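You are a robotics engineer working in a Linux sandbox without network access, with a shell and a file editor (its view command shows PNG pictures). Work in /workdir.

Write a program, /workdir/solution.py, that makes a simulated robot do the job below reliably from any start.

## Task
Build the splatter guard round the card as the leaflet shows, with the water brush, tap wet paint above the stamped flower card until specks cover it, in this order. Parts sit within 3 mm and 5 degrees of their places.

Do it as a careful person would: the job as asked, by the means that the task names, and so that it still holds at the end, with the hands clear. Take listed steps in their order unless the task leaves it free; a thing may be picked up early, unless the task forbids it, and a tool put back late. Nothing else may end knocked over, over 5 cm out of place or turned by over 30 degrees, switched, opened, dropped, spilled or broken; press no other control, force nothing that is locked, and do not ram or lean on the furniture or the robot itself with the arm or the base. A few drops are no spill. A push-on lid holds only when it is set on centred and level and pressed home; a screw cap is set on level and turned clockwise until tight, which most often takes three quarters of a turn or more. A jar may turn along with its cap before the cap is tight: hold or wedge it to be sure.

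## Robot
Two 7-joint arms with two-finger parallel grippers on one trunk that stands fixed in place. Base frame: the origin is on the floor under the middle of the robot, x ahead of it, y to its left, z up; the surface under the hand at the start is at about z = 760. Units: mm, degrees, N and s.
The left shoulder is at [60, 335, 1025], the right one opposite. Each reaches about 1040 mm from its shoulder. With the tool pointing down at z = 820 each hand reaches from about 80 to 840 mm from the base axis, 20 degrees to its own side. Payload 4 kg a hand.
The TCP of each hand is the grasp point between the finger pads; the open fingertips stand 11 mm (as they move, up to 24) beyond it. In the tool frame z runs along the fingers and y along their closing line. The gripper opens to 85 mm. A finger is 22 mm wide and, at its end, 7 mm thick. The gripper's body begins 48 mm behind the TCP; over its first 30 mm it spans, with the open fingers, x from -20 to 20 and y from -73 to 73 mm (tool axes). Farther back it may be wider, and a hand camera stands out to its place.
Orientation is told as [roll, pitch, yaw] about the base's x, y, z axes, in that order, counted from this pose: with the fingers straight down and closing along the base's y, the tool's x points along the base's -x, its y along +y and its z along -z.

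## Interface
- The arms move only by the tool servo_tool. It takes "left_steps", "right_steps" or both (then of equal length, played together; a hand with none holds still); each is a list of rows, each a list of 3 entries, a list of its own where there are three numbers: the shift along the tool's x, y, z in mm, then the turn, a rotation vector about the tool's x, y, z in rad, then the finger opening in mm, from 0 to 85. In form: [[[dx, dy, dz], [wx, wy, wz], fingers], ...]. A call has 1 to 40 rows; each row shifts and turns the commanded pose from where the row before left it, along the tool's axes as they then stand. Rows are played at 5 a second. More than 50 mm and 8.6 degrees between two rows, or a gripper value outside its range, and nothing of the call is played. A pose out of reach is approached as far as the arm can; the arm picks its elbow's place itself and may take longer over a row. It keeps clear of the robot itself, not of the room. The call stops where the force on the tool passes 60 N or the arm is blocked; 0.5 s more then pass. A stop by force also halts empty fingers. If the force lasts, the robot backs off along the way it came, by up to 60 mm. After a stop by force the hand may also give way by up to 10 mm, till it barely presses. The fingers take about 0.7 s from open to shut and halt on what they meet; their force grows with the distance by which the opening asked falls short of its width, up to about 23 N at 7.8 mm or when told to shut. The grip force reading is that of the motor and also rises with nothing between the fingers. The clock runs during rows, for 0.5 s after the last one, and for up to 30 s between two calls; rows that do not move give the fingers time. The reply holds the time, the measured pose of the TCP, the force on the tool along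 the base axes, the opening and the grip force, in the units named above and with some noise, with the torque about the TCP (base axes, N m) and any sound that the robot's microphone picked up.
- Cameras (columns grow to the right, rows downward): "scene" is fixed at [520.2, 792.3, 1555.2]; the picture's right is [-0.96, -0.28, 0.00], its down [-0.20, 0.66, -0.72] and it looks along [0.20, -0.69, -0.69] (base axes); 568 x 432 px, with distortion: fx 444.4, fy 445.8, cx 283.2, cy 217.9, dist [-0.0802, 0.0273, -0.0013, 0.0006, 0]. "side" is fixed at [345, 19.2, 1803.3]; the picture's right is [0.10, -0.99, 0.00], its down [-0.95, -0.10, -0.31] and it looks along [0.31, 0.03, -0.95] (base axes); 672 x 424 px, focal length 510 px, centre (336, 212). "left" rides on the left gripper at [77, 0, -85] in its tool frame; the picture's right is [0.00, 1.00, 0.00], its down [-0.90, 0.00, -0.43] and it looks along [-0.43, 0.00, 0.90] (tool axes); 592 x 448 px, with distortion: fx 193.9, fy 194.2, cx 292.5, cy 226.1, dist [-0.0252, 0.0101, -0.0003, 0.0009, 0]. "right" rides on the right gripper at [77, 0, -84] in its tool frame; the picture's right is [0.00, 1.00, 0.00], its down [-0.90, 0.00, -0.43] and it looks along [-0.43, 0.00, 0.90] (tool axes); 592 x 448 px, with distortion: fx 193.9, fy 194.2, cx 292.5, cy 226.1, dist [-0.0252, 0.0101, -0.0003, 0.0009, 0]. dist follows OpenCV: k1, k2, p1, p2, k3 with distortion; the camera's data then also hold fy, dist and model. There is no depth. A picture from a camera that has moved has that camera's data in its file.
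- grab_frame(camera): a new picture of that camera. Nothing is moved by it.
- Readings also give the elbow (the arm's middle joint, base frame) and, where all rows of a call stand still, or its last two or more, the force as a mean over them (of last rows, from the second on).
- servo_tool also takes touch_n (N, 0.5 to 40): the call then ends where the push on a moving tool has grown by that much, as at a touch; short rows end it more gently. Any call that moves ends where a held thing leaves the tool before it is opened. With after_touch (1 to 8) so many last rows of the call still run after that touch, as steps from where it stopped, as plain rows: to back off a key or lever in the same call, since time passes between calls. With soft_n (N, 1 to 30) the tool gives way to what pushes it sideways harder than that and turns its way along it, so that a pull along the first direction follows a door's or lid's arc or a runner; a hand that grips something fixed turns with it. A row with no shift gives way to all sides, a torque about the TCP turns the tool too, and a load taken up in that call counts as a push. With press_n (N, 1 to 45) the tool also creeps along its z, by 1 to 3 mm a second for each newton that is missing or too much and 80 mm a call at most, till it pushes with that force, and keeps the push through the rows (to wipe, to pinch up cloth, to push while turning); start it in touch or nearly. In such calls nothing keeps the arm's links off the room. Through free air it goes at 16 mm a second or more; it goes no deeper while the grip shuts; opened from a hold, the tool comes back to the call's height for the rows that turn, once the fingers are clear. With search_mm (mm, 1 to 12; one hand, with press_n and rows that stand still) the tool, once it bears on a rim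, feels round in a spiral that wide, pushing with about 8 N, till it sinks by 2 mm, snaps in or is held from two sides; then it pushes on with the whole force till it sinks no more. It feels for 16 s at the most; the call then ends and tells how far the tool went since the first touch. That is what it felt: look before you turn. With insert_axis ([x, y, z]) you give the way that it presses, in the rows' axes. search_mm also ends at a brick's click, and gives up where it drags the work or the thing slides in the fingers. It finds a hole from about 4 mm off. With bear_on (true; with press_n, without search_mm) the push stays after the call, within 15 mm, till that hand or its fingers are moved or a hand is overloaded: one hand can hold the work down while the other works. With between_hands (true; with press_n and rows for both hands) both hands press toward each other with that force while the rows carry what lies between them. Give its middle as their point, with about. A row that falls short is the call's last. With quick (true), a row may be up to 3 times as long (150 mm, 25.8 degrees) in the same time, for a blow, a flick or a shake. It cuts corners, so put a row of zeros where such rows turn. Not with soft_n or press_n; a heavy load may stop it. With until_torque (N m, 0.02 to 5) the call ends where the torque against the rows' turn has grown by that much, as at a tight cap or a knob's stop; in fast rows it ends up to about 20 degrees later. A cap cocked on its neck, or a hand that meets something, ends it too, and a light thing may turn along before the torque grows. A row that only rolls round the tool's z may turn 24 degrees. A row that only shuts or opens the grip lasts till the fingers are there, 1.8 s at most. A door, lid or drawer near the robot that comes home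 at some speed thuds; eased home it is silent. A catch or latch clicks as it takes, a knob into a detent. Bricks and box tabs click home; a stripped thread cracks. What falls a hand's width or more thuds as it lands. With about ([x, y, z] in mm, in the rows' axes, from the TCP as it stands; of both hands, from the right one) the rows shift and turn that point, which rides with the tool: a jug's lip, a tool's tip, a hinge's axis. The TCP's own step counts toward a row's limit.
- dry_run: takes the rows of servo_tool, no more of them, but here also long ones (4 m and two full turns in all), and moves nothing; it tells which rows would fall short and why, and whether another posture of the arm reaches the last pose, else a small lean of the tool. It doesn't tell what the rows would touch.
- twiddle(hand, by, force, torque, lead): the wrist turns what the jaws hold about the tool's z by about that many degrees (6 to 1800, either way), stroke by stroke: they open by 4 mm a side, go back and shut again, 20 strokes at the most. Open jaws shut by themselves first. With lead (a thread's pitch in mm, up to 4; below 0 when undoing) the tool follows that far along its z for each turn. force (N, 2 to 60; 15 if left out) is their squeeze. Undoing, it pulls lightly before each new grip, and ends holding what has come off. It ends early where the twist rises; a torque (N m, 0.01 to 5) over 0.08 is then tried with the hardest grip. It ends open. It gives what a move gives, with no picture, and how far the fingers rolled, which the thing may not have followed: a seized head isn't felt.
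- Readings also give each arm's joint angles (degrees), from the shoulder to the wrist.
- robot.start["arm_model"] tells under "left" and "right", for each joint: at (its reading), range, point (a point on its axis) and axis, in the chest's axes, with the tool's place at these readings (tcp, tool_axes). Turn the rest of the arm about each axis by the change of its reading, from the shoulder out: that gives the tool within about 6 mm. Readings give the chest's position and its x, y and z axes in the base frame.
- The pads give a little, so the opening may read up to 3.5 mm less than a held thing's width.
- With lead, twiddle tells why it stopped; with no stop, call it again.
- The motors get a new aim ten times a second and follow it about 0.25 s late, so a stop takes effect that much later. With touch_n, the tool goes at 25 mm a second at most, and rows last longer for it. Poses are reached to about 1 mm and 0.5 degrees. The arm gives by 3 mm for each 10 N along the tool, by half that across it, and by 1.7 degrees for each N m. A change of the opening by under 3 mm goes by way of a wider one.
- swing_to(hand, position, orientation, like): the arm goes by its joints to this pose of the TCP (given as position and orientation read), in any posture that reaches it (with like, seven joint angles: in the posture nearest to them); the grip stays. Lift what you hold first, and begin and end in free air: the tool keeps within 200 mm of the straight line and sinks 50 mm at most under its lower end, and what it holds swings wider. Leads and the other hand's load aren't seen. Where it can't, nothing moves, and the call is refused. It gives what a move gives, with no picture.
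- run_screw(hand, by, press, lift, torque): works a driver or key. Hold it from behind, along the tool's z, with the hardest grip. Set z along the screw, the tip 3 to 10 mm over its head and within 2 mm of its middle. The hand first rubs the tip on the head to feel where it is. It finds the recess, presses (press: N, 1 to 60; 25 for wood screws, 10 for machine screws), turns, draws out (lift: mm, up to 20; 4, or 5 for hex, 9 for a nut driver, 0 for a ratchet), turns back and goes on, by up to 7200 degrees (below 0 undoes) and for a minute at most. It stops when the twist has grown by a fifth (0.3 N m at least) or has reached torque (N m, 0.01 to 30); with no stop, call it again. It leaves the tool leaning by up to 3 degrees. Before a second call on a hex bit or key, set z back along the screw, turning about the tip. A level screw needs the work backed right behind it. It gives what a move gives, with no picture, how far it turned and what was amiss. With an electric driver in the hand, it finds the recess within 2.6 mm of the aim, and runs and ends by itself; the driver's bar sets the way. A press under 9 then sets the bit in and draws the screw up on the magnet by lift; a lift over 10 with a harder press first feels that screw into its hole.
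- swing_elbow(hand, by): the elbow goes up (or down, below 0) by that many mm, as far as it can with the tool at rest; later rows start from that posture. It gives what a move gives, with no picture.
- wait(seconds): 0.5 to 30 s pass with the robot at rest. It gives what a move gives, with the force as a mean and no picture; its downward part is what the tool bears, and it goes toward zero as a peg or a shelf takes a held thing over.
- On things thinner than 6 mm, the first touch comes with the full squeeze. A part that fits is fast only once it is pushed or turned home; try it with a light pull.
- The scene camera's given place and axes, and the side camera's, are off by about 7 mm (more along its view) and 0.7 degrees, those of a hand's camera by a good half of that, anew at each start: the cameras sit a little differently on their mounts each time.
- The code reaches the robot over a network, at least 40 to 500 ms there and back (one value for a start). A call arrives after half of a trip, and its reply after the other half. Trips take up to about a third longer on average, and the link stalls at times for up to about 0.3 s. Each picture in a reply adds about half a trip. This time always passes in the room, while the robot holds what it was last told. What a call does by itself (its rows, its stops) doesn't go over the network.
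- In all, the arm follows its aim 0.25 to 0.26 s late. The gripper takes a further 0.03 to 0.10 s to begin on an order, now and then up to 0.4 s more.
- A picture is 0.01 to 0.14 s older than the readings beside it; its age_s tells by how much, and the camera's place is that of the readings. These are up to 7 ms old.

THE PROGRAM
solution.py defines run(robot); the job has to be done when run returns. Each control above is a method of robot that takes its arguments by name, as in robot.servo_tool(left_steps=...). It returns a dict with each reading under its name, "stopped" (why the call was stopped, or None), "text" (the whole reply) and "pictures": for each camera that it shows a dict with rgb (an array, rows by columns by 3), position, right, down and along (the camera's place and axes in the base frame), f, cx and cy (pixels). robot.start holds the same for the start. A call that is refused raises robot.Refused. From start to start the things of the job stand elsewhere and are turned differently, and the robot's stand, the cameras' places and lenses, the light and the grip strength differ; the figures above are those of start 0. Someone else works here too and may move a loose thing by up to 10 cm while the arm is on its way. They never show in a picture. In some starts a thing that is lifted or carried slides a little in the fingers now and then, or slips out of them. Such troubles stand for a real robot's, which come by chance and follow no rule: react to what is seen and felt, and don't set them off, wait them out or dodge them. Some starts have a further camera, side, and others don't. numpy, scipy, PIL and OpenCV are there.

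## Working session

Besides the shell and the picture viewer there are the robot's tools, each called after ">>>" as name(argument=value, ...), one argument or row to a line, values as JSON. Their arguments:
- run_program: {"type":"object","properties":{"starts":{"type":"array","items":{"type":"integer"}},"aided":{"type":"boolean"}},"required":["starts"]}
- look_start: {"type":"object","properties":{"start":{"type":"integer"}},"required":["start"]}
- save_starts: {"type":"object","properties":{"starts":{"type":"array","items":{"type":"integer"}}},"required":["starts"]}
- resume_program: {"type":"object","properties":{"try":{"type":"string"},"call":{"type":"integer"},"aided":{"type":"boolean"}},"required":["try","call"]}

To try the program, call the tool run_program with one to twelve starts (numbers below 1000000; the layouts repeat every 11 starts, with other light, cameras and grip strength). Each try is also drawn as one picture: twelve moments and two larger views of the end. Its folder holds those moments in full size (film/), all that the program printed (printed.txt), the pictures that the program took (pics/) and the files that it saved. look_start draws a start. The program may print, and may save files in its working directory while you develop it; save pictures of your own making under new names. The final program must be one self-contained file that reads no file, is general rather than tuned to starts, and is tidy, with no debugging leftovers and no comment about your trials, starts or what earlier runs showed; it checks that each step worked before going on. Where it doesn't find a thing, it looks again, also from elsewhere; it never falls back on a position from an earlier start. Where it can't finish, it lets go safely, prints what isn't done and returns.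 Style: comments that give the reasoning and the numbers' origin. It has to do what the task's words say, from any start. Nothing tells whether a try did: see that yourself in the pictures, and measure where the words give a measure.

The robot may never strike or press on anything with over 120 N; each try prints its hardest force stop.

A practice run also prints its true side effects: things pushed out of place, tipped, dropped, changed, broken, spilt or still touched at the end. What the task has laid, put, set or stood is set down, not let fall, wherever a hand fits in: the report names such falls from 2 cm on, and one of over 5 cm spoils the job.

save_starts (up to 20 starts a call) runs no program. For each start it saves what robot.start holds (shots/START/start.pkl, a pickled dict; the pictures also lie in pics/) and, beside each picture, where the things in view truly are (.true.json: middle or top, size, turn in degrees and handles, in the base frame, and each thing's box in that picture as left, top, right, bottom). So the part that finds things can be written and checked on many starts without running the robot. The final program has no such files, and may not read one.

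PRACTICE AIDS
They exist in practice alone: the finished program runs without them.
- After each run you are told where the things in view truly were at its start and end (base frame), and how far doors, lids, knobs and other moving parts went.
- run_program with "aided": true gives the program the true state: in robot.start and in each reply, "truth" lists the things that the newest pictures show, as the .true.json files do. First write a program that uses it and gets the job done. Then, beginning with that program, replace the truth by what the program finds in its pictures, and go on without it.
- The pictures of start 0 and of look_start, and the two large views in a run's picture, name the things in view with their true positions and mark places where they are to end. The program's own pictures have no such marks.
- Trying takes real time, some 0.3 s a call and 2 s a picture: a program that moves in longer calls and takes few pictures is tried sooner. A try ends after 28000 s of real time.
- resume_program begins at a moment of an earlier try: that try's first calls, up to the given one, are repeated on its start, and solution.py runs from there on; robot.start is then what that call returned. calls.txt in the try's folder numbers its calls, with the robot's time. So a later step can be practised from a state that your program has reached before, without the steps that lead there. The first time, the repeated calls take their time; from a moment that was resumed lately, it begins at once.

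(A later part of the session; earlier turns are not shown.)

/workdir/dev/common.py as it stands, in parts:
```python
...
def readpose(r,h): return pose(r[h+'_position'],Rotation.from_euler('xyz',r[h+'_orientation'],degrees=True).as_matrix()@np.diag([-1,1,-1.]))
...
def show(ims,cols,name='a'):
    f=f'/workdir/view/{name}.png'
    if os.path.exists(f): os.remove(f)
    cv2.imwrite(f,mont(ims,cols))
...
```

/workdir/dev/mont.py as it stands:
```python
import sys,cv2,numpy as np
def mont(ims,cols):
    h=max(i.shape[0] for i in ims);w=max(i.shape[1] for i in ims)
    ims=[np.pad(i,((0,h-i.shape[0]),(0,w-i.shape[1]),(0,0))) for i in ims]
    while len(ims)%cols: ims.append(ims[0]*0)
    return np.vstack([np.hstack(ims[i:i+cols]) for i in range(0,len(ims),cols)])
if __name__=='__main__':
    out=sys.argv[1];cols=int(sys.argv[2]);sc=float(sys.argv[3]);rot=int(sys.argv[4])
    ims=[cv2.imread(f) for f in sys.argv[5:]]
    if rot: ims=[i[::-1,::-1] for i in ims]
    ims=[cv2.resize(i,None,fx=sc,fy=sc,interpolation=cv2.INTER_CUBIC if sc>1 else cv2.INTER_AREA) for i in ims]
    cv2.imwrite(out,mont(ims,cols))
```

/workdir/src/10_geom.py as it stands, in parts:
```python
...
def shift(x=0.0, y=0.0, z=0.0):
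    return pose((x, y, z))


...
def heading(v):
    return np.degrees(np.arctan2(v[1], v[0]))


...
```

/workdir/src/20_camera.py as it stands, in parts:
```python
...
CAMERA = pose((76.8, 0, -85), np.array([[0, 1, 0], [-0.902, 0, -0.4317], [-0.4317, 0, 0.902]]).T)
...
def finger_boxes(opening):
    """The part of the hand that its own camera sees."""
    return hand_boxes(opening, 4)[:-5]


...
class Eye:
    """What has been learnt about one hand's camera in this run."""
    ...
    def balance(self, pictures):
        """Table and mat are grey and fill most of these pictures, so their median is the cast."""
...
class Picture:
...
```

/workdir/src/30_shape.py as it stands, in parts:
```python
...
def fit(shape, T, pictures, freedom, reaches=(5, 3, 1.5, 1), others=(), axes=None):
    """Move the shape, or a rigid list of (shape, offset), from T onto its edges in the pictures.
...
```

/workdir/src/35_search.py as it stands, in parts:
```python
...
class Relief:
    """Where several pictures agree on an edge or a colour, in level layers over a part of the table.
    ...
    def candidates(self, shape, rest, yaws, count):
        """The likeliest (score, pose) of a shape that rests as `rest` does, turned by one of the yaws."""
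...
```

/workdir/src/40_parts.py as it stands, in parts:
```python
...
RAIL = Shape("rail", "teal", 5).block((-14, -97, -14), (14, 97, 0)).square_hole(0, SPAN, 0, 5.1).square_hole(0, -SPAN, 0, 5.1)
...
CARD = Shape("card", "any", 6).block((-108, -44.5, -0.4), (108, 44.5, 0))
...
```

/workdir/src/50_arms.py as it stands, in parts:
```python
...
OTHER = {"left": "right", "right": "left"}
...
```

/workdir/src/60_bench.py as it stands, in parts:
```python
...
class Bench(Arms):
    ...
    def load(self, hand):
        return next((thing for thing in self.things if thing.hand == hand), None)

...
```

```bash
cd /workdir; cat dev/job_a.py dev/main_a.py dev/mk.sh dev/devkit.py dev/common.py
```

```text
VIEWS = [(-90, 25, 0, 30, -20, 960), (170, 0, 0, 0, 0, 1000), (100, 30, 0, -40, -30, 920), (70, 30, 90, 0, -40, 980), (20, 35, 90, 0, -60, 900), (0, 35, -90, 0, 80, 950), (-50, 30, -30, -20, 40, 890)]
def truth_pose(t):
    c=np.array(t['centre'],float); n=t['name']
    if 'post' in n: return level(c[0],c[1],t['foot_top_z'][0]+40,t['yaw'])
    if 'board' in n: return level(c[0],c[1],769,t['yaw']+90)
    if 'rod' in n: return level(*c,t['yaw']+90)
    if 'brush' in n: return level(c[0],c[1],769.5,t['yaw']+90)
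    return level(c[0],c[1],sum(t['foot_top_z'])/2,t['yaw'])
class Job(Bench):
    def survey(s):
        tr=s.robot.start['truth']; g=lambda w:[t for t in tr if w in t['name']]
        mat=np.array(g('cutting mat')[0]['centre'])
        s.home=level(mat[0]+75,mat[1]-71,777,0)
        s.rail=s.add(RAIL,s.home); s.leaflet=s.add(LEAFLET,s.home@BEHIND_RAIL); s.placed={}
        pics={h:[] for h in OTHER}; c={'left':apply(s.home,[-230,80,0]),'right':apply(s.home,[-230,-280,0])}
        for tw,tilt,tow,dx,dy,z in VIEWS[1:]+VIEWS[:1]:
            s.go_both({'left':[tool([c['left'][0]+dx,c['left'][1]+dy,z],tilt,tow,-tw)]+REST,'right':[tool([c['right'][0]+dx,c['right'][1]+dy,z+20],tilt,tow,tw)]+REST})
            for h in OTHER: pics[h].insert(0,s.look(h))
        for h in OTHER:
            s.eyes[h].balance(pics[h]); log('cal',h,calibrate(pics[h],c[h]+[40,0 if h=='left' else 150,0]),as_nudge(s.eyes[h].mount))
        s.board=s.add(BOARD,truth_pose(g('board')[0]))
        for w,sh in (('post',POST),('long',LONG),('short',SHORT),('brace',BRACE),('rod',ROD)):
            for t in g(w): s.add(sh,truth_pose(t))
        s.add(BRUSH,truth_pose([t for t in tr if t['name']=='water brush'][0]))
        s.add(JAR,s.home@shift(24,-329,-17)); s.add(PALETTE,s.home@level(-156,256,2,-55))
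        s.refit(s.rail,pics['left'],(3,3,.1,.1,.1,2)); s.home=s.rail.T
        for t in s.things[2:-2]: s.refit(t,pics['left']+pics['right'],(2,2,.2,.1,.1,2),(3,2,1))
    def save(s,name):
        pickle.dump(dict(eyes={h:(e.mount,e.gain) for h,e in s.eyes.items()},aim=s.aim,order=s.order,twist=s.twist,home=s.home,
            things=[(t.shape.name,t.T,t.hand,None if t.grasp is None else tuple(t.grasp)) for t in s.things],
            placed={k:s.things.index(t) for k,t in s.placed.items()}),open(f'{name}.state','wb')); log('SAVED',name,'call',s.robot.n)
    def restore(s,f):
        d=pickle.load(open(f,'rb')); sh={x.name:x for x in globals().values() if isinstance(x,Shape)}
        for h,e in s.eyes.items(): e.mount,e.gain=d['eyes'][h]
        s.aim,s.order,s.twist,s.home=d['aim'],d['order'],d['twist'],d['home']
        for n,T,h,g in d['things']:
            t=s.add(sh[n],T); t.hand=h; t.grasp=Grasp(*g) if isinstance(g,tuple) else None
        s.rail,s.board=s.of(RAIL)[0],s.of(BOARD)[0]; s.placed={k:s.things[i] for k,i in d['placed'].items()}
    def of(s,shape): return [t for t in s.things if t.shape is shape and t not in getattr(s,'placed',{}).values()]
    def guard(s): return [(RAIL,np.eye(4))]+[(t.shape,PLACES[k]) for k,t in s.placed.items()]
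    def see_guard(s,pics):
        mine=[s.rail,*s.placed.values()]
        T,sc=fit(s.guard(),s.rail.T,pics[:1],(2,2,.2,.1,.1,1),(3,1.5,1),s.screens(*mine))
        log('  guard',brief(T),as_nudge(inv(s.rail.T)@T),sc); s.rail.T=T
        for k,t in s.placed.items(): t.T=T@PLACES[k]
        for p in pics[1:]:
            U,sc=fit(s.guard(),T,[p],(1.5,1.5,1.5,.2,.2,.2),(3,1.5,1),s.screens(*mine)); log('  reg',as_nudge(inv(T)@U),sc)
            p.stated=T@inv(U)@p.stated
    def bring(s,name,thing,depth,above=0):
        target=s.rail.T@shift(z=above)@PLACES[name]; pts=s.obstacles('left',thing,other_hand=False)
        s.fetch(thing,lambda g:s.fitness('left',target@g.plain,g,pts,depth+20-above))
        s.travel('left',shift(z=depth+15)@s.rail.T@PLACES[name]@inv(thing.T))
    def inspect(s,thing,pics):
        edge=thing.grasp.width>50 or thing.shape is BRACE
        T,sc=fit(thing.shape,s.where(thing),pics,(1,.1,1,1 if edge else .1,1,.1),(3,1.5,1),s.screens(thing),s.measured(thing.hand)[:3,:3])
        log('  inspect',thing.shape.name,brief(T),as_nudge(inv(s.where(thing))@T),sc,s.robot.true(thing.shape.name.split()[0]))
        if apart(T,s.where(thing))[0]>1.2 or thing.shape is not POST: thing.T=inv(s.measured(thing.hand))@T
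    def height(s,name,thing): return (inv(s.rail.T@PLACES[name])@s.where(thing))[2,3]
    def seat(s,name,thing,depth,stop=0,force=6,back=0):
        for dx,dy in [(0,0),(0,0),(-1,0),(1,0),(0,1),(0,-1),(-1,1),(1,-1),(1,1),(-1,-1),(2,0),(-2,0),(0,2),(0,-2)]:
            s.move('left',shift(dx-back,dy,depth+3)@s.rail.T@PLACES[name]@inv(thing.T),HOLD,step=6)
            s.touch('left',(0,0,-10),force); log('  peck',dx,dy,s.height(name,thing)-depth,as_nudge(inv(s.rail.T@PLACES[name])@s.where(thing)))
            if s.height(name,thing)<depth-3.5: break
        else: raise Trouble('no seat')
        s.touch('left',(0,0,stop-s.height(name,thing)-(3 if stop==0 else 0)),force,12); log('  down',s.height(name,thing))
    def release(s,hand,back=50):
        t=s.load(hand); t.T,t.hand=s.where(t),None
        s.move(hand,t.grasp.opening,HOLD,s.aim[hand]@shift(z=-back),*REST,step=12)
    def watch(s):
        s.travel('right',viewing(apply(s.rail.T,[0,0,40]),260,60,55,55),85)
    def post(s,name):
        post=max(s.of(POST),key=lambda t:t.T[1,3])
        s.bring(name,post,10); p=[s.look('left')]; s.inspect(post,p); s.seat(name,post,10); s.release('left')
        s.placed[name]=post; s.see_guard([s.look('left')]); log(s.robot.true('post'),s.robot.true('rail'))
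    def lower_back(s,t):
        R=s.rail.T; T=s.aim['left']; side=-np.sign(T[2,1])
        lip=np.array([0,side*42.5,fingertip(85)])
        def at(x,z,pitch):
            U=R@turn(Y,pitch)@inv(R)@T
            return shift(*(apply(R,[x,0,z])-apply(U,lip)))@U
        t.T,t.hand=R@PLACES['back'],None
        s.move('left',68,76,shift(x=4)@T,85,HOLD,step=4)
        s.move('left',at(6,12,20),HOLD,step=6,swing=3); pass
        s.move('left',at(-15,12,20),step=5); s.move('left',at(-60,40,20),*REST); pass
    def push(s,point,newtons=12,tilt=30):
        yaw=heading(s.rail.T[:3,0]); T=tool((0,0,0),tilt,yaw,yaw)
        T=shift(*(apply(s.rail.T,point)-apply(T,[4,0,fingertip(0)])))@T
        s.move('left',0); s.travel('left',shift(z=25)@T)
        s.touch('left',(0,0,-30),4,12); log('push touch',(s.measured('left')-T)[:3,3]); s.press('left',newtons); log('push',(s.measured('left')-T)[:3,3]); s.look('left')
        s.step('left',(0,0,30),*REST,step=15)
    def side(s,name):
        t=max(s.of(LONG),key=lambda t:t.T[1,3]); s.bring(name,t,60)
        for k in range(2):
            p=[s.look('left')]; s.see_guard(p); s.inspect(t,p)
            if not k: s.move('left',shift(0,0,64)@s.rail.T@PLACES[name]@inv(t.T),*REST,step=6)
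        s.seat(name,t,59,force=4,back=2.5,stop=3); s.step('left',(1.5,0,0)); s.touch('left',(0,0,-7),3); log(as_nudge(inv(s.rail.T@PLACES[name])@s.where(t))); s.release('left'); s.placed[name]=t
        s.see_guard([s.look('left')]); log(s.robot.true('long'),s.robot.true('rail'))
def run(robot):
    global LIGHT
    j=Lab(Spy(robot)); j.restore('/workdir/runs/040_start3/a.state'); j.resync('left')
    K=dict(pitch=0,roll=15)
    j.dip(); j.save('b'); j.view()
    j.shake((-55,10,130),84,84,**K); j.shake((0,10,130),78,78,**K); j.shake((50,15,130),84,84,**K)
    LIGHT=11.9; j.reseat(); j.dip(None); j.view()
    j.shake((-30,10,130),84,84,**K); j.shake((25,10,130),90,90,**K)
    LIGHT=11.5; j.reseat(); j.dip(None); j.view()
    j.shake((-55,10,130),84,84,at=78,**K); j.shake((50,10,130),78,78,at=50,**K)
    j.go('left',HOLD); j.save('c')
#!/bin/sh
# mk.sh file... : dev build
cd /workdir; cat src/[1-8]*.py dev/devkit.py "$@" > solution.py; python3 -m py_compile solution.py

# ==== development only ====
import pickle, time, os
np.set_printoptions(precision=2, suppress=True, linewidth=200)
_LOG = open('log.txt', 'w', buffering=1)
def log(*a):
    print(*[np.round(x, 2) if isinstance(x, float) else x for x in a], file=_LOG)
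def brief(T):
    return f"{np.round(T[:3,3],1)} rpy{np.round(Rotation.from_matrix(T[:3,:3]).as_euler('xyz',degrees=True),1)}"
class Spy:
    """logs calls, keeps pictures and the newest truth"""
    def __init__(s, robot):
        s.r, s.start, s.Refused, s.n, s.truth = robot, robot.start, robot.Refused, 0, robot.start.get('truth')
        s.read = robot.start; s.c0 = time.process_time()
    def __getattr__(s, name):
        def call(**kw):
            cpu = time.process_time() - s.c0
            r = getattr(s.r, name)(**kw); s.n += 1
            s.truth = r.get('truth', s.truth)
            if 't' in r:
                s.read = r
                hs = [h for h in OTHER if h + '_steps' in kw or kw.get('hand') == h] or ['left']
                extra = {k: str(v)[:75 if k=='stopped' else 200] for k, v in r.items() if not k.startswith(('stopped in', 'left_', 'right_', 'chest', 'left joints', 'right joints')) and k not in ('text', 't', 'truth', 'pictures') and v}
                log(f"#{s.n} t{r['t']}", name if name != 'servo_tool' else '', *[f"{h[0].upper()}{len(kw.get(h+'_steps',[]))} {r[h+'_position']} F{r[h+'_force']} w{r[h+'_gripper_width']}" + (f" q{np.round(r[h+'_joint angles']).astype(int).tolist()}" if len(kw.get(h+'_steps',[]))>7 and 'touch_n' not in kw else '') for h in hs], {k: (np.round(np.array(v,float),2).tolist()) for k, v in kw.items() if 'steps' not in k and k!='hand'} or '', extra or '', f'cpu{cpu:.1f}' if cpu > 1 else '')
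            elif name == 'grab_frame':
                pickle.dump(dict(r, read={k: v for k, v in s.read.items() if k not in ('pictures', 'truth')}), open(f'p{s.n:03d}.pkl', 'wb'))
                log(f"#{s.n} pic {kw['camera']}", f'cpu{cpu:.1f}' if cpu > 1 else '')
            elif 'fall short' in r['text']: log(f'#{s.n}', r['text'])
            s.c0 = time.process_time()
            return r
        return call
    def true(s, word):
        return [(t['centre'], t.get('yaw'), t.get('tilt'), t.get('foot_top_z'), t.get('now')) for t in s.truth or [] if word in t['name']]
import pickle,time,sys,glob,os
sys.path.insert(0,'/workdir/dev')
from mont import mont
for _f in sorted(glob.glob('/workdir/src/[1-8]*.py')): exec(compile(open(_f).read(),_f,'exec'))
np.set_printoptions(precision=2,suppress=True,linewidth=170)
def readpose(r,h): return pose(r[h+'_position'],Rotation.from_euler('xyz',r[h+'_orientation'],degrees=True).as_matrix()@np.diag([-1,1,-1.]))
def oldpic(f,eye):
    r=pickle.load(open(f,'rb'));h=list(r['pictures'])[0]
    if 'read' in r: return Picture(r['pictures'][h],eye,r['read'][h+'_gripper_width'],[(readpose(r['read'],k),hand_boxes(max(0,r['read'][k+'_gripper_width']),4)[:(-5 if k==h else 99)]) for k in SHOULDER],readpose(r['read'],h)@CAMERA)
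    p=Picture(r['pictures'][h],eye,85);p.hands=[(p.stated@inv(CAMERA),finger_boxes(85))];return p
def draw(p,items,size=360,others=(),pad=12,centre=None,half=None):
    q=np.vstack([p.project(apply(T,s.edges[:,:3])) for s,T in items])
    q=np.clip(q,0,[591,447]);c=(q.min(0)+q.max(0))/2;r=(q.max(0)-q.min(0)).max()/2+pad
    if centre is not None: c=p.project(np.array(centre,float));r=half
    k=size/(2*r);M=np.array([[k,0,-(c[0]-r)*k],[0,k,-(c[1]-r)*k]])
    im=cv2.warpAffine(np.clip(p.map('balanced'),0,255).astype(np.uint8)[...,::-1].copy(),M,(size,size),flags=cv2.INTER_CUBIC)
    for s,T in items:
        e,o=edges_in_view(s,T,p,others)
        for a,kind in zip(p.project(apply(T,e[:,:3]))@M[:,:2].T+M[:,2],e[:,12]): cv2.circle(im,(int(a[0]*8),int(a[1]*8)),7,(0,0,255) if kind!=2 else (0,255,0),-1,cv2.LINE_AA,3)
    return im
def log(*a): print(*[np.round(x, 2) if isinstance(x, float) else x for x in a])
def brief(T): return f"{np.round(T[:3,3],1)} rpy{np.round(Rotation.from_matrix(T[:3,:3]).as_euler('xyz',degrees=True),1)}"
def state(f):
    d=pickle.load(open(f,'rb')); E={h:Eye() for h in OTHER}
    for h in E: E[h].mount,E[h].gain=d['eyes'][h]
    return d,E
def pic(run,n,E):
    f=glob.glob(f'/workdir/runs/{run}*/p{n:03d}.pkl')[0]; r=pickle.load(open(f,'rb')); p=oldpic(f,E[list(r['pictures'])[0]]); p.truth=r.get('truth'); p.read=r['read']; return p
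def show(ims,cols,name='a'):
    f=f'/workdir/view/{name}.png'
    if os.path.exists(f): os.remove(f)
    cv2.imwrite(f,mont(ims,cols))
class Fake:
    def __init__(s,read): s.start=read; s.n=0
def job(statefile,read,src='/workdir/dev/job_a.py'):
    exec(open(src).read(),globals()); j=Job(Fake(read)); j.restore(statefile); return j
```

```bash
cd /workdir; cat dev/lab.py dev/card.py dev/cards.py dev/tuft.py dev/t_rail.py dev/l.sh dev/pics.py dev/mont.py; ls shots shots/0 shots/0/pics; df -h /workdir | tail -1; du -sh runs
```

```text
LIGHT=11.4
class Lab(Job):
    def setup(s):
        tr=s.robot.start['truth']; g=lambda w:[t for t in tr if w in t['name']]
        mat=np.array(g('cutting mat')[0]['centre'])
        s.home=level(mat[0]+75,mat[1]-71,777,0); s.placed={}
        s.rail=s.add(RAIL,s.home); s.add(LEAFLET,s.home@BEHIND_RAIL)
        s.board=s.add(BOARD,truth_pose(g('board')[0])); s.add(PALETTE,s.home@level(-156,256,2,-55))
        for t in g('long'): s.add(LONG,truth_pose(t))
        t=s.add(BRUSH,truth_pose([t for t in tr if t['name']=='water brush'][0]))
        if t.T[0,0]>0: t.T=t.T@turn(Z,180)
        for h in OTHER: s.eyes[h].balance([s.look(h)])
        G=jaws(tips_at((50,0,-5),-Z,13),-Z,Y)
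        if (t.T@G)[0,0]<0: G=G@turn(Z,180)
        T=t.T@G; s.go_both({'left':[tool((560,280,950),55,-45,-45),30],'right':[shift(z=150)@T,30,shift(z=40)@T,*REST]}); s.move('right',T,*REST,step=10); s.settle('right',T)
        s.move('right',18,15,11,11,11); s.move('right',shift(z=120)@T)
        B=shift(640,130,880)@turn(Z,-50)@turn(Y,5)@turn(X,65)
        s.move('right',B@G,*REST); B=s.measured('right')@inv(G)
        P=jaws((-22,0,-2),slant(60),Y)@shift(z=-7)
        if (B@P)[2,0]<0: P=P@turn(Z,180)
        s.move('left',B@P@shift(z=-90),*REST); s.look('left'); s.move('left',B@P,*REST,step=15); s.settle('left',B@P)
        s.move('left',18,15,LIGHT,LIGHT,LIGHT); s.look('left'); t.T=inv(P); t.hand='left'; t.grasp=Grasp(P,13,29,0,P,np.eye(4),True)
        s.move('right',40,s.aim['right']@shift(z=-70),step=15); s.look('left'); log(s.inhand())
        s.view()
    def view(s,note='',come=True,leave=True):
        c=apply(s.home,[-133,-1,0])
        T=tool((c[0],c[1]-60,800),25,90,90)
        if come: s.go_both({'left':[tool((c[0]-110,c[1]+140,830),57,-45,-45)],'right':[0,HOLD,HOLD,shift(z=60)@T]},quick=True,step=50,swing=12); s.go('right',T,*REST)
        p=s.look('right')
        g=plane_grid(c[0]+np.arange(-102,102,.5),c[1]+np.arange(-39,39,.5),763.4); at=p.project(g)
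        b=sample(p.map('balanced'),at,cv2.INTER_CUBIC); l=cv2.GaussianBlur(np.log(np.maximum(b,1)+6),(0,0),.8)
        G=plane_grid(c[0]+np.arange(125,-125,-.4),c[1]+np.arange(65,-65,-.4),763.4)
        cv2.imwrite(f'card{s.robot.n:03d}.png',np.clip(sample(p.map('balanced'),p.project(G),cv2.INTER_CUBIC),0,255).astype(np.uint8)[...,::-1])
        hat=cv2.morphologyEx(l,cv2.MORPH_BLACKHAT,np.ones((13,13),np.uint8))
        pink=l[...,0]-l[...,1]; blot=cv2.morphologyEx((pink>np.median(pink)+.1).astype(np.uint8),cv2.MORPH_OPEN,np.ones((9,9),np.uint8))
        n,lab,st,cen=cv2.connectedComponentsWithStats(blot); blots=[(int(q[1]/2-102),int(q[0]/2-39),int(np.sqrt(a/np.pi))) for q,a in zip(cen[1:],st[1:,4]) if a<1500]
        sc=hat[...,1]-.8*hat[...,0]
        m=(sc>.035)&(sc==cv2.dilate(sc,np.ones((5,5),np.uint8)))&(cv2.dilate(blot,np.ones((19,19),np.uint8))==0)
        now=np.c_[g[m][:,:2]-c[:2],sc[m]*100]; old=getattr(s,'old',np.zeros((0,3)))
        new=[q for q in now if not len(old) or np.linalg.norm(old[:,:2]-q[:2],axis=1).min()>1.5]; s.old=np.vstack([old,*new])
        log(note,'blots',blots,'all',len(now),'NEW',len(new),*(['mean',np.mean(new,0).round(),'sd',np.std(new,0).round()] if new else []),s.inhand())
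        f=[x['centre'] for x in s.robot.truth if 'tuft' in x['name']]
        if f:
            u,v=p.project(np.array(f[0])).round().astype(int); b=p.map('balanced')[max(v-25,0):v+25,u-25:u+25]
            cv2.imwrite(f'tuft{s.robot.n:03d}.png',np.clip(b,0,255).astype(np.uint8)[...,::-1])
            b=b.reshape(-1,3); r=np.log((b[:,0]+6)/(b[:,1]+6)); log('      tuft',float(np.sort(r)[-20:].mean()),s.last['left_finger_force'])
        if leave: s.go_both({'right':[shift(0,-40,100)@T,85],'left':[shift(z=50)@s.aim['left']]})
    def inhand(s):
        g=lambda n:[np.array(x['centre']) for x in s.robot.truth if x['name']==n]
        b,f=g('water brush'),g('water brush tuft') or g('water brush head')
        if not(b and f): return ''
        L=inv(s.measured('left')); b,f=apply(L,b[0]),apply(L,f[0]); d=unit(f-b); q=np.array([0,0,7])-b
        s.grip=q@d; return f'grip {q@d:.1f} off {np.cross(d,q)[1]:.1f} angle {np.degrees(np.arcsin(d[0])):.0f}'
    def dip(s,squeeze=0,keep=False,n=6,where=(-11,27)):
        t=s.of(BRUSH)[0]; pal=s.of(PALETTE)[0]
        def dab(d,z):
            p=apply(pal.T,[where[0]+d,where[1],0]); p[2]=z; return shift(*p)@turn(Z,0)@turn(Y,50)@shift(-107)@inv(t.T)
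        s.move('left',dab(0,850),dab(0,790),HOLD)
        if squeeze is not None: s.move('left',shift(*(-45*pal.T[:3,1]))@dab(0,790),HOLD,squeeze,*REST,*REST,LIGHT,LIGHT,*REST,dab(0,790),HOLD)
        s.move('left',*[dab(d,767.5) for d in (-2.5,2.5)*n],dab(0,790),*REST,step=10); s.look('left')
        s.move('left',dab(0,860))
    def rig(s,p,ul,ur,at,pitch=0,roll=0):
        t=s.of(BRUSH)[0]; B=shift(*apply(s.home,[-133+p[0],p[1],-14+p[2]]))@turn(Z,-55)@turn(Y,pitch)@turn(X,-roll)@shift(-107)
        return {'left':B@shift(z=ul)@inv(t.T),'right':B@jaws([at,0,ur],Y,-Z)@shift(z=4)}
    def fork(s,p,Sl,Sr,n=2,at=67,both=False,slow=1,air=False,holds=2,lead=.3,**k):
        """positive S: brush goes down / fork goes up"""
        sg=np.sign(Sl+Sr); mid=s.rig(p,0,0,at,**k); f=Sl/(Sl+Sr); u=sg*(36+(abs(Sl+Sr)-72)*lead)
        R=lambda w:s.rig(p,u*f-w*Sl,-u*(1-f)+w*Sr,at,**k)
        out=mid['right']@shift(z=-100)
        s.go_both({'left':[mid['left']],'right':[out]},quick=True,step=60,swing=15); hs=['left'] if air else OTHER; air or s.go('right',mid['right'])
        s.go_both({h:[R(0)[h]] for h in hs},step=15)
        back=1 if both else 6
        st=s.go_both({h:[*[R((i+1)/slow)[h] for i in range(slow)],*[HOLD]*holds,*[R(1-(i+1)/back)[h] for i in range(back)],HOLD,HOLD]*n+[R(.15)[h],R(.3)[h],mid[h],*REST] for h in hs},quick=True,step=149.95)
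        s.go('right',22,out)
        s.view(f'fork {p} Sl {Sl} Sr {Sr} n {n} at {at} both {both} holds {holds} {k} {st or ""}')
    def regrip(s,p,**k):
        s.go('right',s.rig(p,0,0,54,**k)['right'],30,18,15,10.5,10.5,HOLD); s.go('left',20,HOLD,LIGHT,LIGHT,HOLD); s.go('right',40)
    def taps(s,name,p,us,n=1,f=0,at=67,**k):
        """us: height of the head in the fork, per row; f: share of the left hand"""
        R=lambda u:s.rig(p,u*f,-u*(1-f),at,**k); mid=R(0); out=mid['right']@shift(z=-100)
        s.go_both({'left':[mid['left']],'right':[out]},quick=True,step=60,swing=15); s.go('right',mid['right'])
        s.go_both({h:[R(us[0])[h]] for h in OTHER},step=15)
        hs=['left']*(f>0)+['right']*(f<1); t0=s.last['t']
        st=s.go_both({h:[R(u)[h] for u in us*n+[us[-1]/2,0,0,0]] for h in hs},quick=True,step=149.95); dt=s.last['t']-t0-.2*(len(us)*n+4)
        s.go('right',16,16,40,out)
        s.view(f'taps {p} {name} f {f} at {at} {k} dt {dt:.1f} {st or ""}\n   ')
    def shake(s,p,Sl,Sr,n=8,w=85,at=67,**k):
        R=lambda u:s.rig(p,u*Sl/2,-u*Sr/2,at,**k); mid=R(0); out=mid['right']@shift(z=-100)
        s.go_both({'left':[mid['left']],'right':[out,w]},quick=True,step=60,swing=15); s.go('right',mid['right'])
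        hs=['left']*(Sl>0)+['right']*(Sr>0); t0=s.last['t']; us=[.5]+[(-1)**(i+1) for i in range(n)]+[-.4*(-1)**n,0,0,0]
        st=s.go_both({h:[R(u)[h] for u in us] for h in hs},quick=True,step=149.95); dt=s.last['t']-t0-.2*len(us)
        s.look('right'); g=s.inhand(); s.go('right',out)
        s.view(f'shake {p} {Sl} {Sr} n {n} w {w} at {at} {k} dt {dt:.1f} [{g}] {st or ""}\n   ')
    def reseat(s,want=-17,light=None):
        R=s.rig((-20,-110,130),0,0,56,pitch=0,roll=10); out=R['right']@shift(z=-90)
        s.go_both({'left':[shift(y=80)@R['left']],'right':[out,70]}); s.go('left',R['left']); s.go('right',R['right'],30,20,16.5,13,13,HOLD); s.look('right'); a=s.inhand()
        s.go('left',15,HOLD,R['left']@shift(z=want-s.grip),*REST,LIGHT,LIGHT,HOLD); s.go('right',40,out); s.look('right'); log('reseat',a,'->',s.inhand())
        s.go('left',shift(y=100)@R['left'])
exec(open('/workdir/dev/common.py').read())
d,E=state('/workdir/runs/022_start0/c.state')
ims=[]
for a in sys.argv[1:]:
    run,ns=a.split(':')
    for n in ns.split(','):
        p=pic(run,int(n),E); g=plane_grid(np.arange(880,600,-.4),np.arange(360,190,-.4),763.4)
        im=np.clip(sample(p.map('balanced'),p.project(g),cv2.INTER_CUBIC)*1.15,0,255).astype(np.uint8)[...,::-1].copy()
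        cv2.putText(im,run+':'+n,(3,14),0,.5,(0,255,255),1); ims.append(im)
if len(ims)>3: ims=[cv2.resize(i,None,fx=.7,fy=.7,interpolation=cv2.INTER_AREA) for i in ims]
show(ims,min(len(ims),5))
import sys,glob,cv2,os,numpy as np
sys.path.insert(0,'/workdir/dev')
from mont import mont
R=sorted(glob.glob('/workdir/runs/'+(sys.argv[1] if len(sys.argv)>1 else '')+'*'))[-1]
fs=sorted(glob.glob(R+'/card*.png'))
if len(sys.argv)>2: fs=[fs[int(i)] for i in sys.argv[2:]]
ims=[]
for f in fs:
    im=cv2.imread(f); cv2.putText(im,os.path.basename(f)[4:-4],(3,14),0,.5,(0,255,255),1); ims.append(im)
if os.path.exists('/workdir/view/a.png'): os.remove('/workdir/view/a.png')
cv2.imwrite('/workdir/view/a.png',mont(ims,min(len(ims),5)))
exec(open('/workdir/dev/common.py').read())
d,E=state('/workdir/runs/022_start0/c.state')
for a in sys.argv[1:]:
    run,ns=a.split(':')
    for n in ns.split(','):
        p=pic(run,int(n),E); b=p.map('balanced')[30:44,289:295].reshape(-1,3); print(run,n,np.median(b,0),np.log(np.median(b,0)/np.median(b[:,0])))
exec(open('/workdir/dev/common.py').read())
import json
for d in sorted(glob.glob('/workdir/shots/*'),key=lambda s:int(s.split('/')[-1])):
    r=pickle.load(open(d+'/start.pkl','rb')); ps=[]
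    for h in OTHER:
        e=Eye(); p=Picture(r['pictures'][h],e,85,[],readpose(r,h)@CAMERA); e.balance([p]); ps.append(p)
    tr=[t for f in glob.glob(d+'/pics/*.true.json') for t in (lambda x:x if isinstance(x,list) else x['things'])(json.load(open(f)))]
    m=[t for t in tr if 'cutting mat' in t['name']][0]['centre']
    t0=time.time(); R=Relief(ps,(500,-350),(1050,650),5); c=R.candidates(RAIL,shift(z=777),range(-45,46,3),3)
    print(d.split('/')[-1],[(round(s,2),(T[:2,3]-[m[0]+75,m[1]-71]).round().tolist(),round(heading(T[:3,0]))) for s,T in c],round(time.time()-t0,1))
#!/bin/sh
# last log, without plain calls
d=${D:-$(ls -d /workdir/runs/*/ | tail -1)}
grep -v "^#[0-9]* pic" $d/log.txt | grep "^[^#]\|stopped\|press_n\|sound\|reach\|short" | sed "s/'stopped': 'stopped in row \([0-9]*\) (\([a-z]*\) hand): the force on the tool changed[^']*'/touch row \1/" | cut -c1-${1:-230}
exec(open('/workdir/dev/common.py').read())
# pics.py run cols x0 x1 y0 y1 zoom [numbers]
run=sys.argv[1]; cols,x0,x1,y0,y1=map(int,sys.argv[2:7]); k=float(sys.argv[7])
R=glob.glob(f'/workdir/runs/{run}*')[0]
st=sorted(glob.glob(R+'/*.state')); E=state(st[-1])[1] if st else {h:Eye() for h in OTHER}
ns=list(map(int,sys.argv[8:])) or [int(os.path.basename(f)[1:-4]) for f in sorted(glob.glob(R+'/p*.pkl'))]
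ims=[]
for n in ns:
    im=cv2.resize(np.clip(pic(run,n,E).map('balanced'),0,255).astype(np.uint8)[...,::-1][y0:y1,x0:x1],None,fx=k,fy=k,interpolation=cv2.INTER_CUBIC)
    cv2.putText(im,str(n),(3,14),0,.5,(0,255,255),1); ims.append(im)
show(ims,cols)
import sys,cv2,numpy as np
def mont(ims,cols):
    h=max(i.shape[0] for i in ims);w=max(i.shape[1] for i in ims)
    ims=[np.pad(i,((0,h-i.shape[0]),(0,w-i.shape[1]),(0,0))) for i in ims]
    while len(ims)%cols: ims.append(ims[0]*0)
    return np.vstack([np.hstack(ims[i:i+cols]) for i in range(0,len(ims),cols)])
if __name__=='__main__':
    out=sys.argv[1];cols=int(sys.argv[2]);sc=float(sys.argv[3]);rot=int(sys.argv[4])
    ims=[cv2.imread(f) for f in sys.argv[5:]]
    if rot: ims=[i[::-1,::-1] for i in ims]
    ims=[cv2.resize(i,None,fx=sc,fy=sc,interpolation=cv2.INTER_CUBIC if sc>1 else cv2.INTER_AREA) for i in ims]
    cv2.imwrite(out,mont(ims,cols))
shots:
0
1
10
11
12
13
14
15
16
17
18
19
2
20
21
22
24
3
33
35
4
44
46
5
55
57
6
66
7
8
9

shots/0:
pics
start.pkl

shots/0/pics:
000_left.json
000_left.png
000_left.true.json
000_right.json
000_right.png
000_right.true.json
000_scene.json
000_scene.png
000_scene.true.json
000_side.json
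000_side.png
000_side.true.json
/dev/vda        252G  2.6G   79G   4% /
791M	runs
```

View /workdir/start0/pics/000_scene.png

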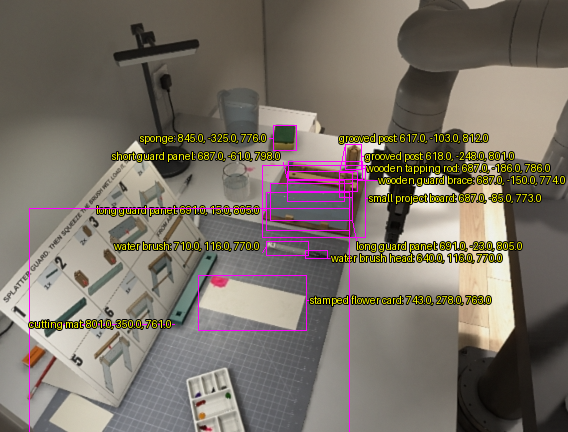

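View /workdir/start0/pics/000_left.png

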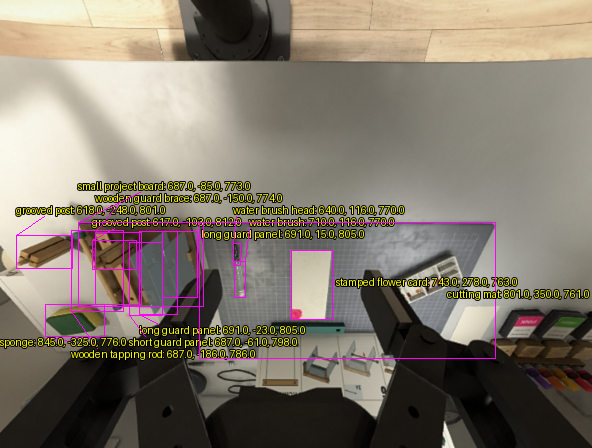

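```bash
cd /workdir; cat > dev/t_rail.py <<'EOF'
exec(open('/workdir/dev/common.py').read())
import json
RAILS={0:(876,279),1:(776,279),8:(776,279),2:(826,179),7:(826,179),3:(776,179),9:(776,179),4:(826,229),5:(776,229),6:(776,229),10:(776,229)}
ims=[]
for d in sorted(glob.glob('/workdir/shots/*'),key=lambda s:int(s.split('/')[-1])):
    n=int(d.split('/')[-1])
    r=pickle.load(open(d+'/start.pkl','rb')); ps=[]
    for h in OTHER:
        e=Eye(); p=Picture(r['pictures'][h],e,85,[(readpose(r,h),finger_boxes(85))],readpose(r,h)@CAMERA); e.balance([p]); ps.append(p)
    t0=time.time(); R=Relief(ps,(500,-350),(1050,650),4); c=R.candidates(RAIL,shift(z=777),range(-45,46,3),3)
    c2=R.candidates(CARD,shift(z=763.4),range(-45,46,3),2)
    f=[fit(RAIL,T,ps,(6,20,2,.2,.2,3),(16,10,5,3,2)) for s,T in c]
    print(n,np.round(r['left_position']),np.round(r['right_position']),[(round(s,2),(T[:2,3]-RAILS[n%11]).round().tolist(),round(heading(T[:3,0]))) for T,s in f],'card',[(round(s,2),(T[:2,3]-RAILS[n%11]+[133,1]).round().tolist(),round(heading(T[:3,0]))) for s,T in c2],round(time.time()-t0,1))
    if n<11: ims.append(cv2.resize(ps[0].rgb.astype(np.uint8)[::-1,::-1,::-1],None,fx=.6,fy=.6,interpolation=cv2.INTER_AREA))
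show(ims,4)
EOF
python3 dev/t_rail.py
```

```text
0 [ 490.  236. 1040.] [ 480. -254. 1027.] [(0.58, [13.0, 9.0], -1), (0.67, [13.0, -3.0], -1), (0.53, [13.0, -22.0], -1)] card [(0.51, [9.0, 4.0], 3), (0.46, [-63.0, -424.0], -3)] 0.3
1 [ 443.  124. 1060.] [ 502. -209. 1004.] [(0.55, [7.0, -23.0], 0), (0.54, [7.0, -23.0], 0), (0.1, [-12.0, -640.0], 29)] card [(0.71, [5.0, 0.0], 0), (0.52, [-31.0, -400.0], 0)] 0.3
2 [ 454.   77. 1046.] [ 488. -349. 1002.] [(0.51, [4.0, 0.0], 0), (0.51, [4.0, 0.0], 0), (0.31, [3.0, 60.0], 0)] card [(0.84, [7.0, -4.0], 0), (0.57, [59.0, 0.0], 3)] 0.3
3 [ 455.   68. 1073.] [ 455. -297. 1026.] [(0.45, [-1.0, -5.0], 0), (0.39, [-0.0, -28.0], 0)] card [(0.59, [-39.0, -396.0], 0), (0.52, [-63.0, -396.0], 0)] 0.3
4 [ 456.   60. 1022.] [ 493. -346. 1005.] [(0.3, [7.0, -19.0], -1), (0.26, [7.0, -86.0], -1), (0.22, [9.0, -102.0], 0)] card [(0.53, [11.0, 6.0], 0), (0.44, [-57.0, -418.0], 0)] 0.3
5 [ 534.  105. 1012.] [ 400. -227. 1094.] [(0.52, [4.0, -25.0], 0), (0.45, [4.0, -51.0], -1), (0.51, [1.0, -25.0], 1)] card [(0.67, [9.0, -2.0], 0), (0.53, [-31.0, -2.0], 0)] 0.3
6 [ 450.   96. 1056.] [ 452. -302. 1107.] [(0.47, [9.0, -9.0], 0), (0.17, [28.0, -91.0], 26), (0.2, [9.0, -135.0], -1)] card [(0.67, [1.0, 6.0], 0), (0.54, [45.0, 6.0], 0)] 0.3
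7 [ 454.   73. 1056.] [ 496. -384. 1032.] [(0.43, [-4.0, 9.0], 0), (0.46, [-3.0, -2.0], 0)] card [(0.48, [3.0, 0.0], 3), (0.48, [-45.0, -388.0], 0)] 0.3
8 [ 494.  227. 1051.] [ 403. -222. 1106.] [(0.84, [9.0, 5.0], 0), (0.72, [7.0, -14.0], 0), (0.12, [16.0, -640.0], 31)] card [(0.91, [9.0, 4.0], 0), (0.63, [-27.0, 4.0], 0)] 0.3
9 [ 536.   88. 1015.] [ 487. -343. 1079.] [(0.5, [-3.0, -4.0], 0), (0.13, [24.0, -116.0], 25)] card [(0.51, [-47.0, -472.0], 0), (0.5, [-47.0, -448.0], 0)] 0.3
10 [ 450.   97. 1060.] [ 450. -305. 1091.] [(0.78, [3.0, -4.0], 0)] card [(0.68, [1.0, 2.0], 0), (0.5, [57.0, 2.0], 0)] 0.3
11 [ 440.  135. 1063.] [ 482. -251. 1069.] [(0.6, [-4.0, -3.0], -3), (0.41, [-9.0, -28.0], 1), (0.6, [-4.0, -3.0], -3)] card [(0.42, [-67.0, -188.0], 0), (0.42, [-63.0, -424.0], 0)] 0.3
12 [ 516.  170. 1003.] [ 504. -205. 1047.] [(0.56, [3.0, -4.0], -1), (0.09, [-48.0, -567.0], 20), (0.11, [19.0, -646.0], 26)] card [(0.54, [-31.0, -420.0], 0), (0.52, [5.0, 4.0], 0)] 0.3
13 [ 443.  122. 1044.] [ 530. -411. 1027.] [(0.66, [-1.0, 0.0], 0), (0.13, [22.0, -113.0], 33)] card [(0.51, [7.0, 0.0], 0), (0.38, [-57.0, -448.0], -9)] 0.2
14 [ 448.  105. 1032.] [ 464. -422. 1083.] [(0.38, [1.0, -10.0], -5), (0.55, [5.0, 2.0], 0), (0.31, [5.0, 76.0], 0)] card [(0.55, [1.0, 0.0], 3), (0.47, [41.0, 0.0], 3)] 0.3
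15 [ 448.  102. 1062.] [ 464. -283. 1064.] [(0.18, [8.0, -10.0], 0), (0.27, [12.0, 32.0], 2), (0.2, [11.0, 83.0], 3)] card [(0.7, [3.0, 14.0], 0), (0.56, [-61.0, -434.0], -6)] 0.3
16 [ 505.  201. 1030.] [ 515. -356. 1019.] [(0.76, [6.0, 1.0], 0)] card [(0.78, [5.0, 2.0], 3), (0.66, [33.0, 2.0], 3)] 0.3
17 [ 437.  143. 1087.] [ 499. -360. 1054.] [(0.6, [-0.0, 12.0], 1), (0.17, [39.0, -138.0], 28)] card [(0.5, [-51.0, -442.0], 0), (0.49, [-39.0, -442.0], 0)] 0.3
18 [ 446.  114. 1047.] [ 485. -325. 1038.] [(0.62, [11.0, 1.0], 0), (0.62, [11.0, 1.0], 0), (0.36, [11.0, 93.0], 0)] card [(0.81, [11.0, 4.0], 0), (0.61, [-65.0, 4.0], 0)] 0.3
19 [ 495.  225. 1060.] [ 476. -263. 1046.] [(0.84, [6.0, -3.0], 1), (0.06, [16.0, -642.0], 28), (0.07, [-25.0, -556.0], 27)] card [(0.9, [5.0, -4.0], 0), (0.64, [57.0, -4.0], 0)] 0.3
20 [ 543.   25. 1081.] [ 432. -330. 1108.] [(0.94, [-1.0, -0.0], 0), (0.51, [-1.0, -67.0], 0), (0.58, [-0.0, -58.0], 0)] card [(0.88, [1.0, 0.0], 0), (0.65, [-31.0, 4.0], 0)] 0.3
21 [ 448.  104. 1099.] [ 492. -232. 1023.] [(0.63, [7.0, 2.0], 1), (0.16, [22.0, -106.0], 25)] card [(0.67, [5.0, 6.0], 0), (0.49, [-27.0, -430.0], -3)] 0.2
22 [ 426.  172. 1059.] [ 466. -279. 1023.] [(0.6, [5.0, 4.0], 3), (0.6, [5.0, 4.0], 2), (0.33, [0.0, 81.0], 2)] card [(0.58, [5.0, 8.0], 3), (0.4, [41.0, 12.0], 0)] 0.3
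24 [ 450.   91. 1043.] [ 467. -278. 1055.] [(0.89, [1.0, -0.0], -1), (0.89, [1.0, -0.0], -1), (0.69, [1.0, -22.0], 0)] card [(0.55, [-65.0, -444.0], 0), (0.5, [-81.0, -444.0], 0)] 0.3
33 [ 493.  228. 1052.] [ 414. -199. 1073.] [(0.87, [-2.0, 4.0], 0), (0.87, [-2.0, 4.0], 0)] card [(0.75, [5.0, 4.0], 3), (0.57, [-63.0, 0.0], 0)] 0.2
35 [ 443.  124. 1100.] [ 445. -313. 1092.] [(0.71, [5.0, 0.0], 0), (0.54, [6.0, -21.0], -1), (0.37, [6.0, 73.0], -1)] card [(0.65, [7.0, 8.0], 0), (0.48, [-57.0, -444.0], -3)] 0.3
44 [ 418.  190. 1091.] [ 496. -223. 1052.] [(0.62, [1.0, 2.0], 0)] card [(0.79, [1.0, 0.0], 0), (0.57, [-67.0, 0.0], 0)] 0.2
46 [ 523.  149. 1003.] [ 488. -394. 1049.] [(0.54, [-0.0, -2.0], 0), (0.4, [2.0, 19.0], 0)] card [(0.4, [11.0, -4.0], 0), (0.34, [-45.0, -220.0], -3)] 0.3
55 [ 445.  115. 1089.] [ 427. -170. 1084.] [(0.6, [2.0, -25.0], 0), (0.85, [2.0, -2.0], 0), (0.73, [2.0, 22.0], 0)] card [(0.53, [-47.0, -416.0], 0), (0.53, [-51.0, -348.0], 0)] 0.2
57 [ 443.  125. 1108.] [ 456. -296. 1040.] [(0.41, [-10.0, -2.0], 1)] card [(0.75, [-1.0, 0.0], 0), (0.73, [15.0, 0.0], 0)] 0.2
66 [ 516.  169. 1026.] [ 472. -269. 1019.] [(0.52, [16.0, -19.0], 1), (0.1, [-21.0, -610.0], 27)] card [(0.5, [-55.0, -452.0], 3), (0.49, [-43.0, -452.0], 0)] 0.2
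```

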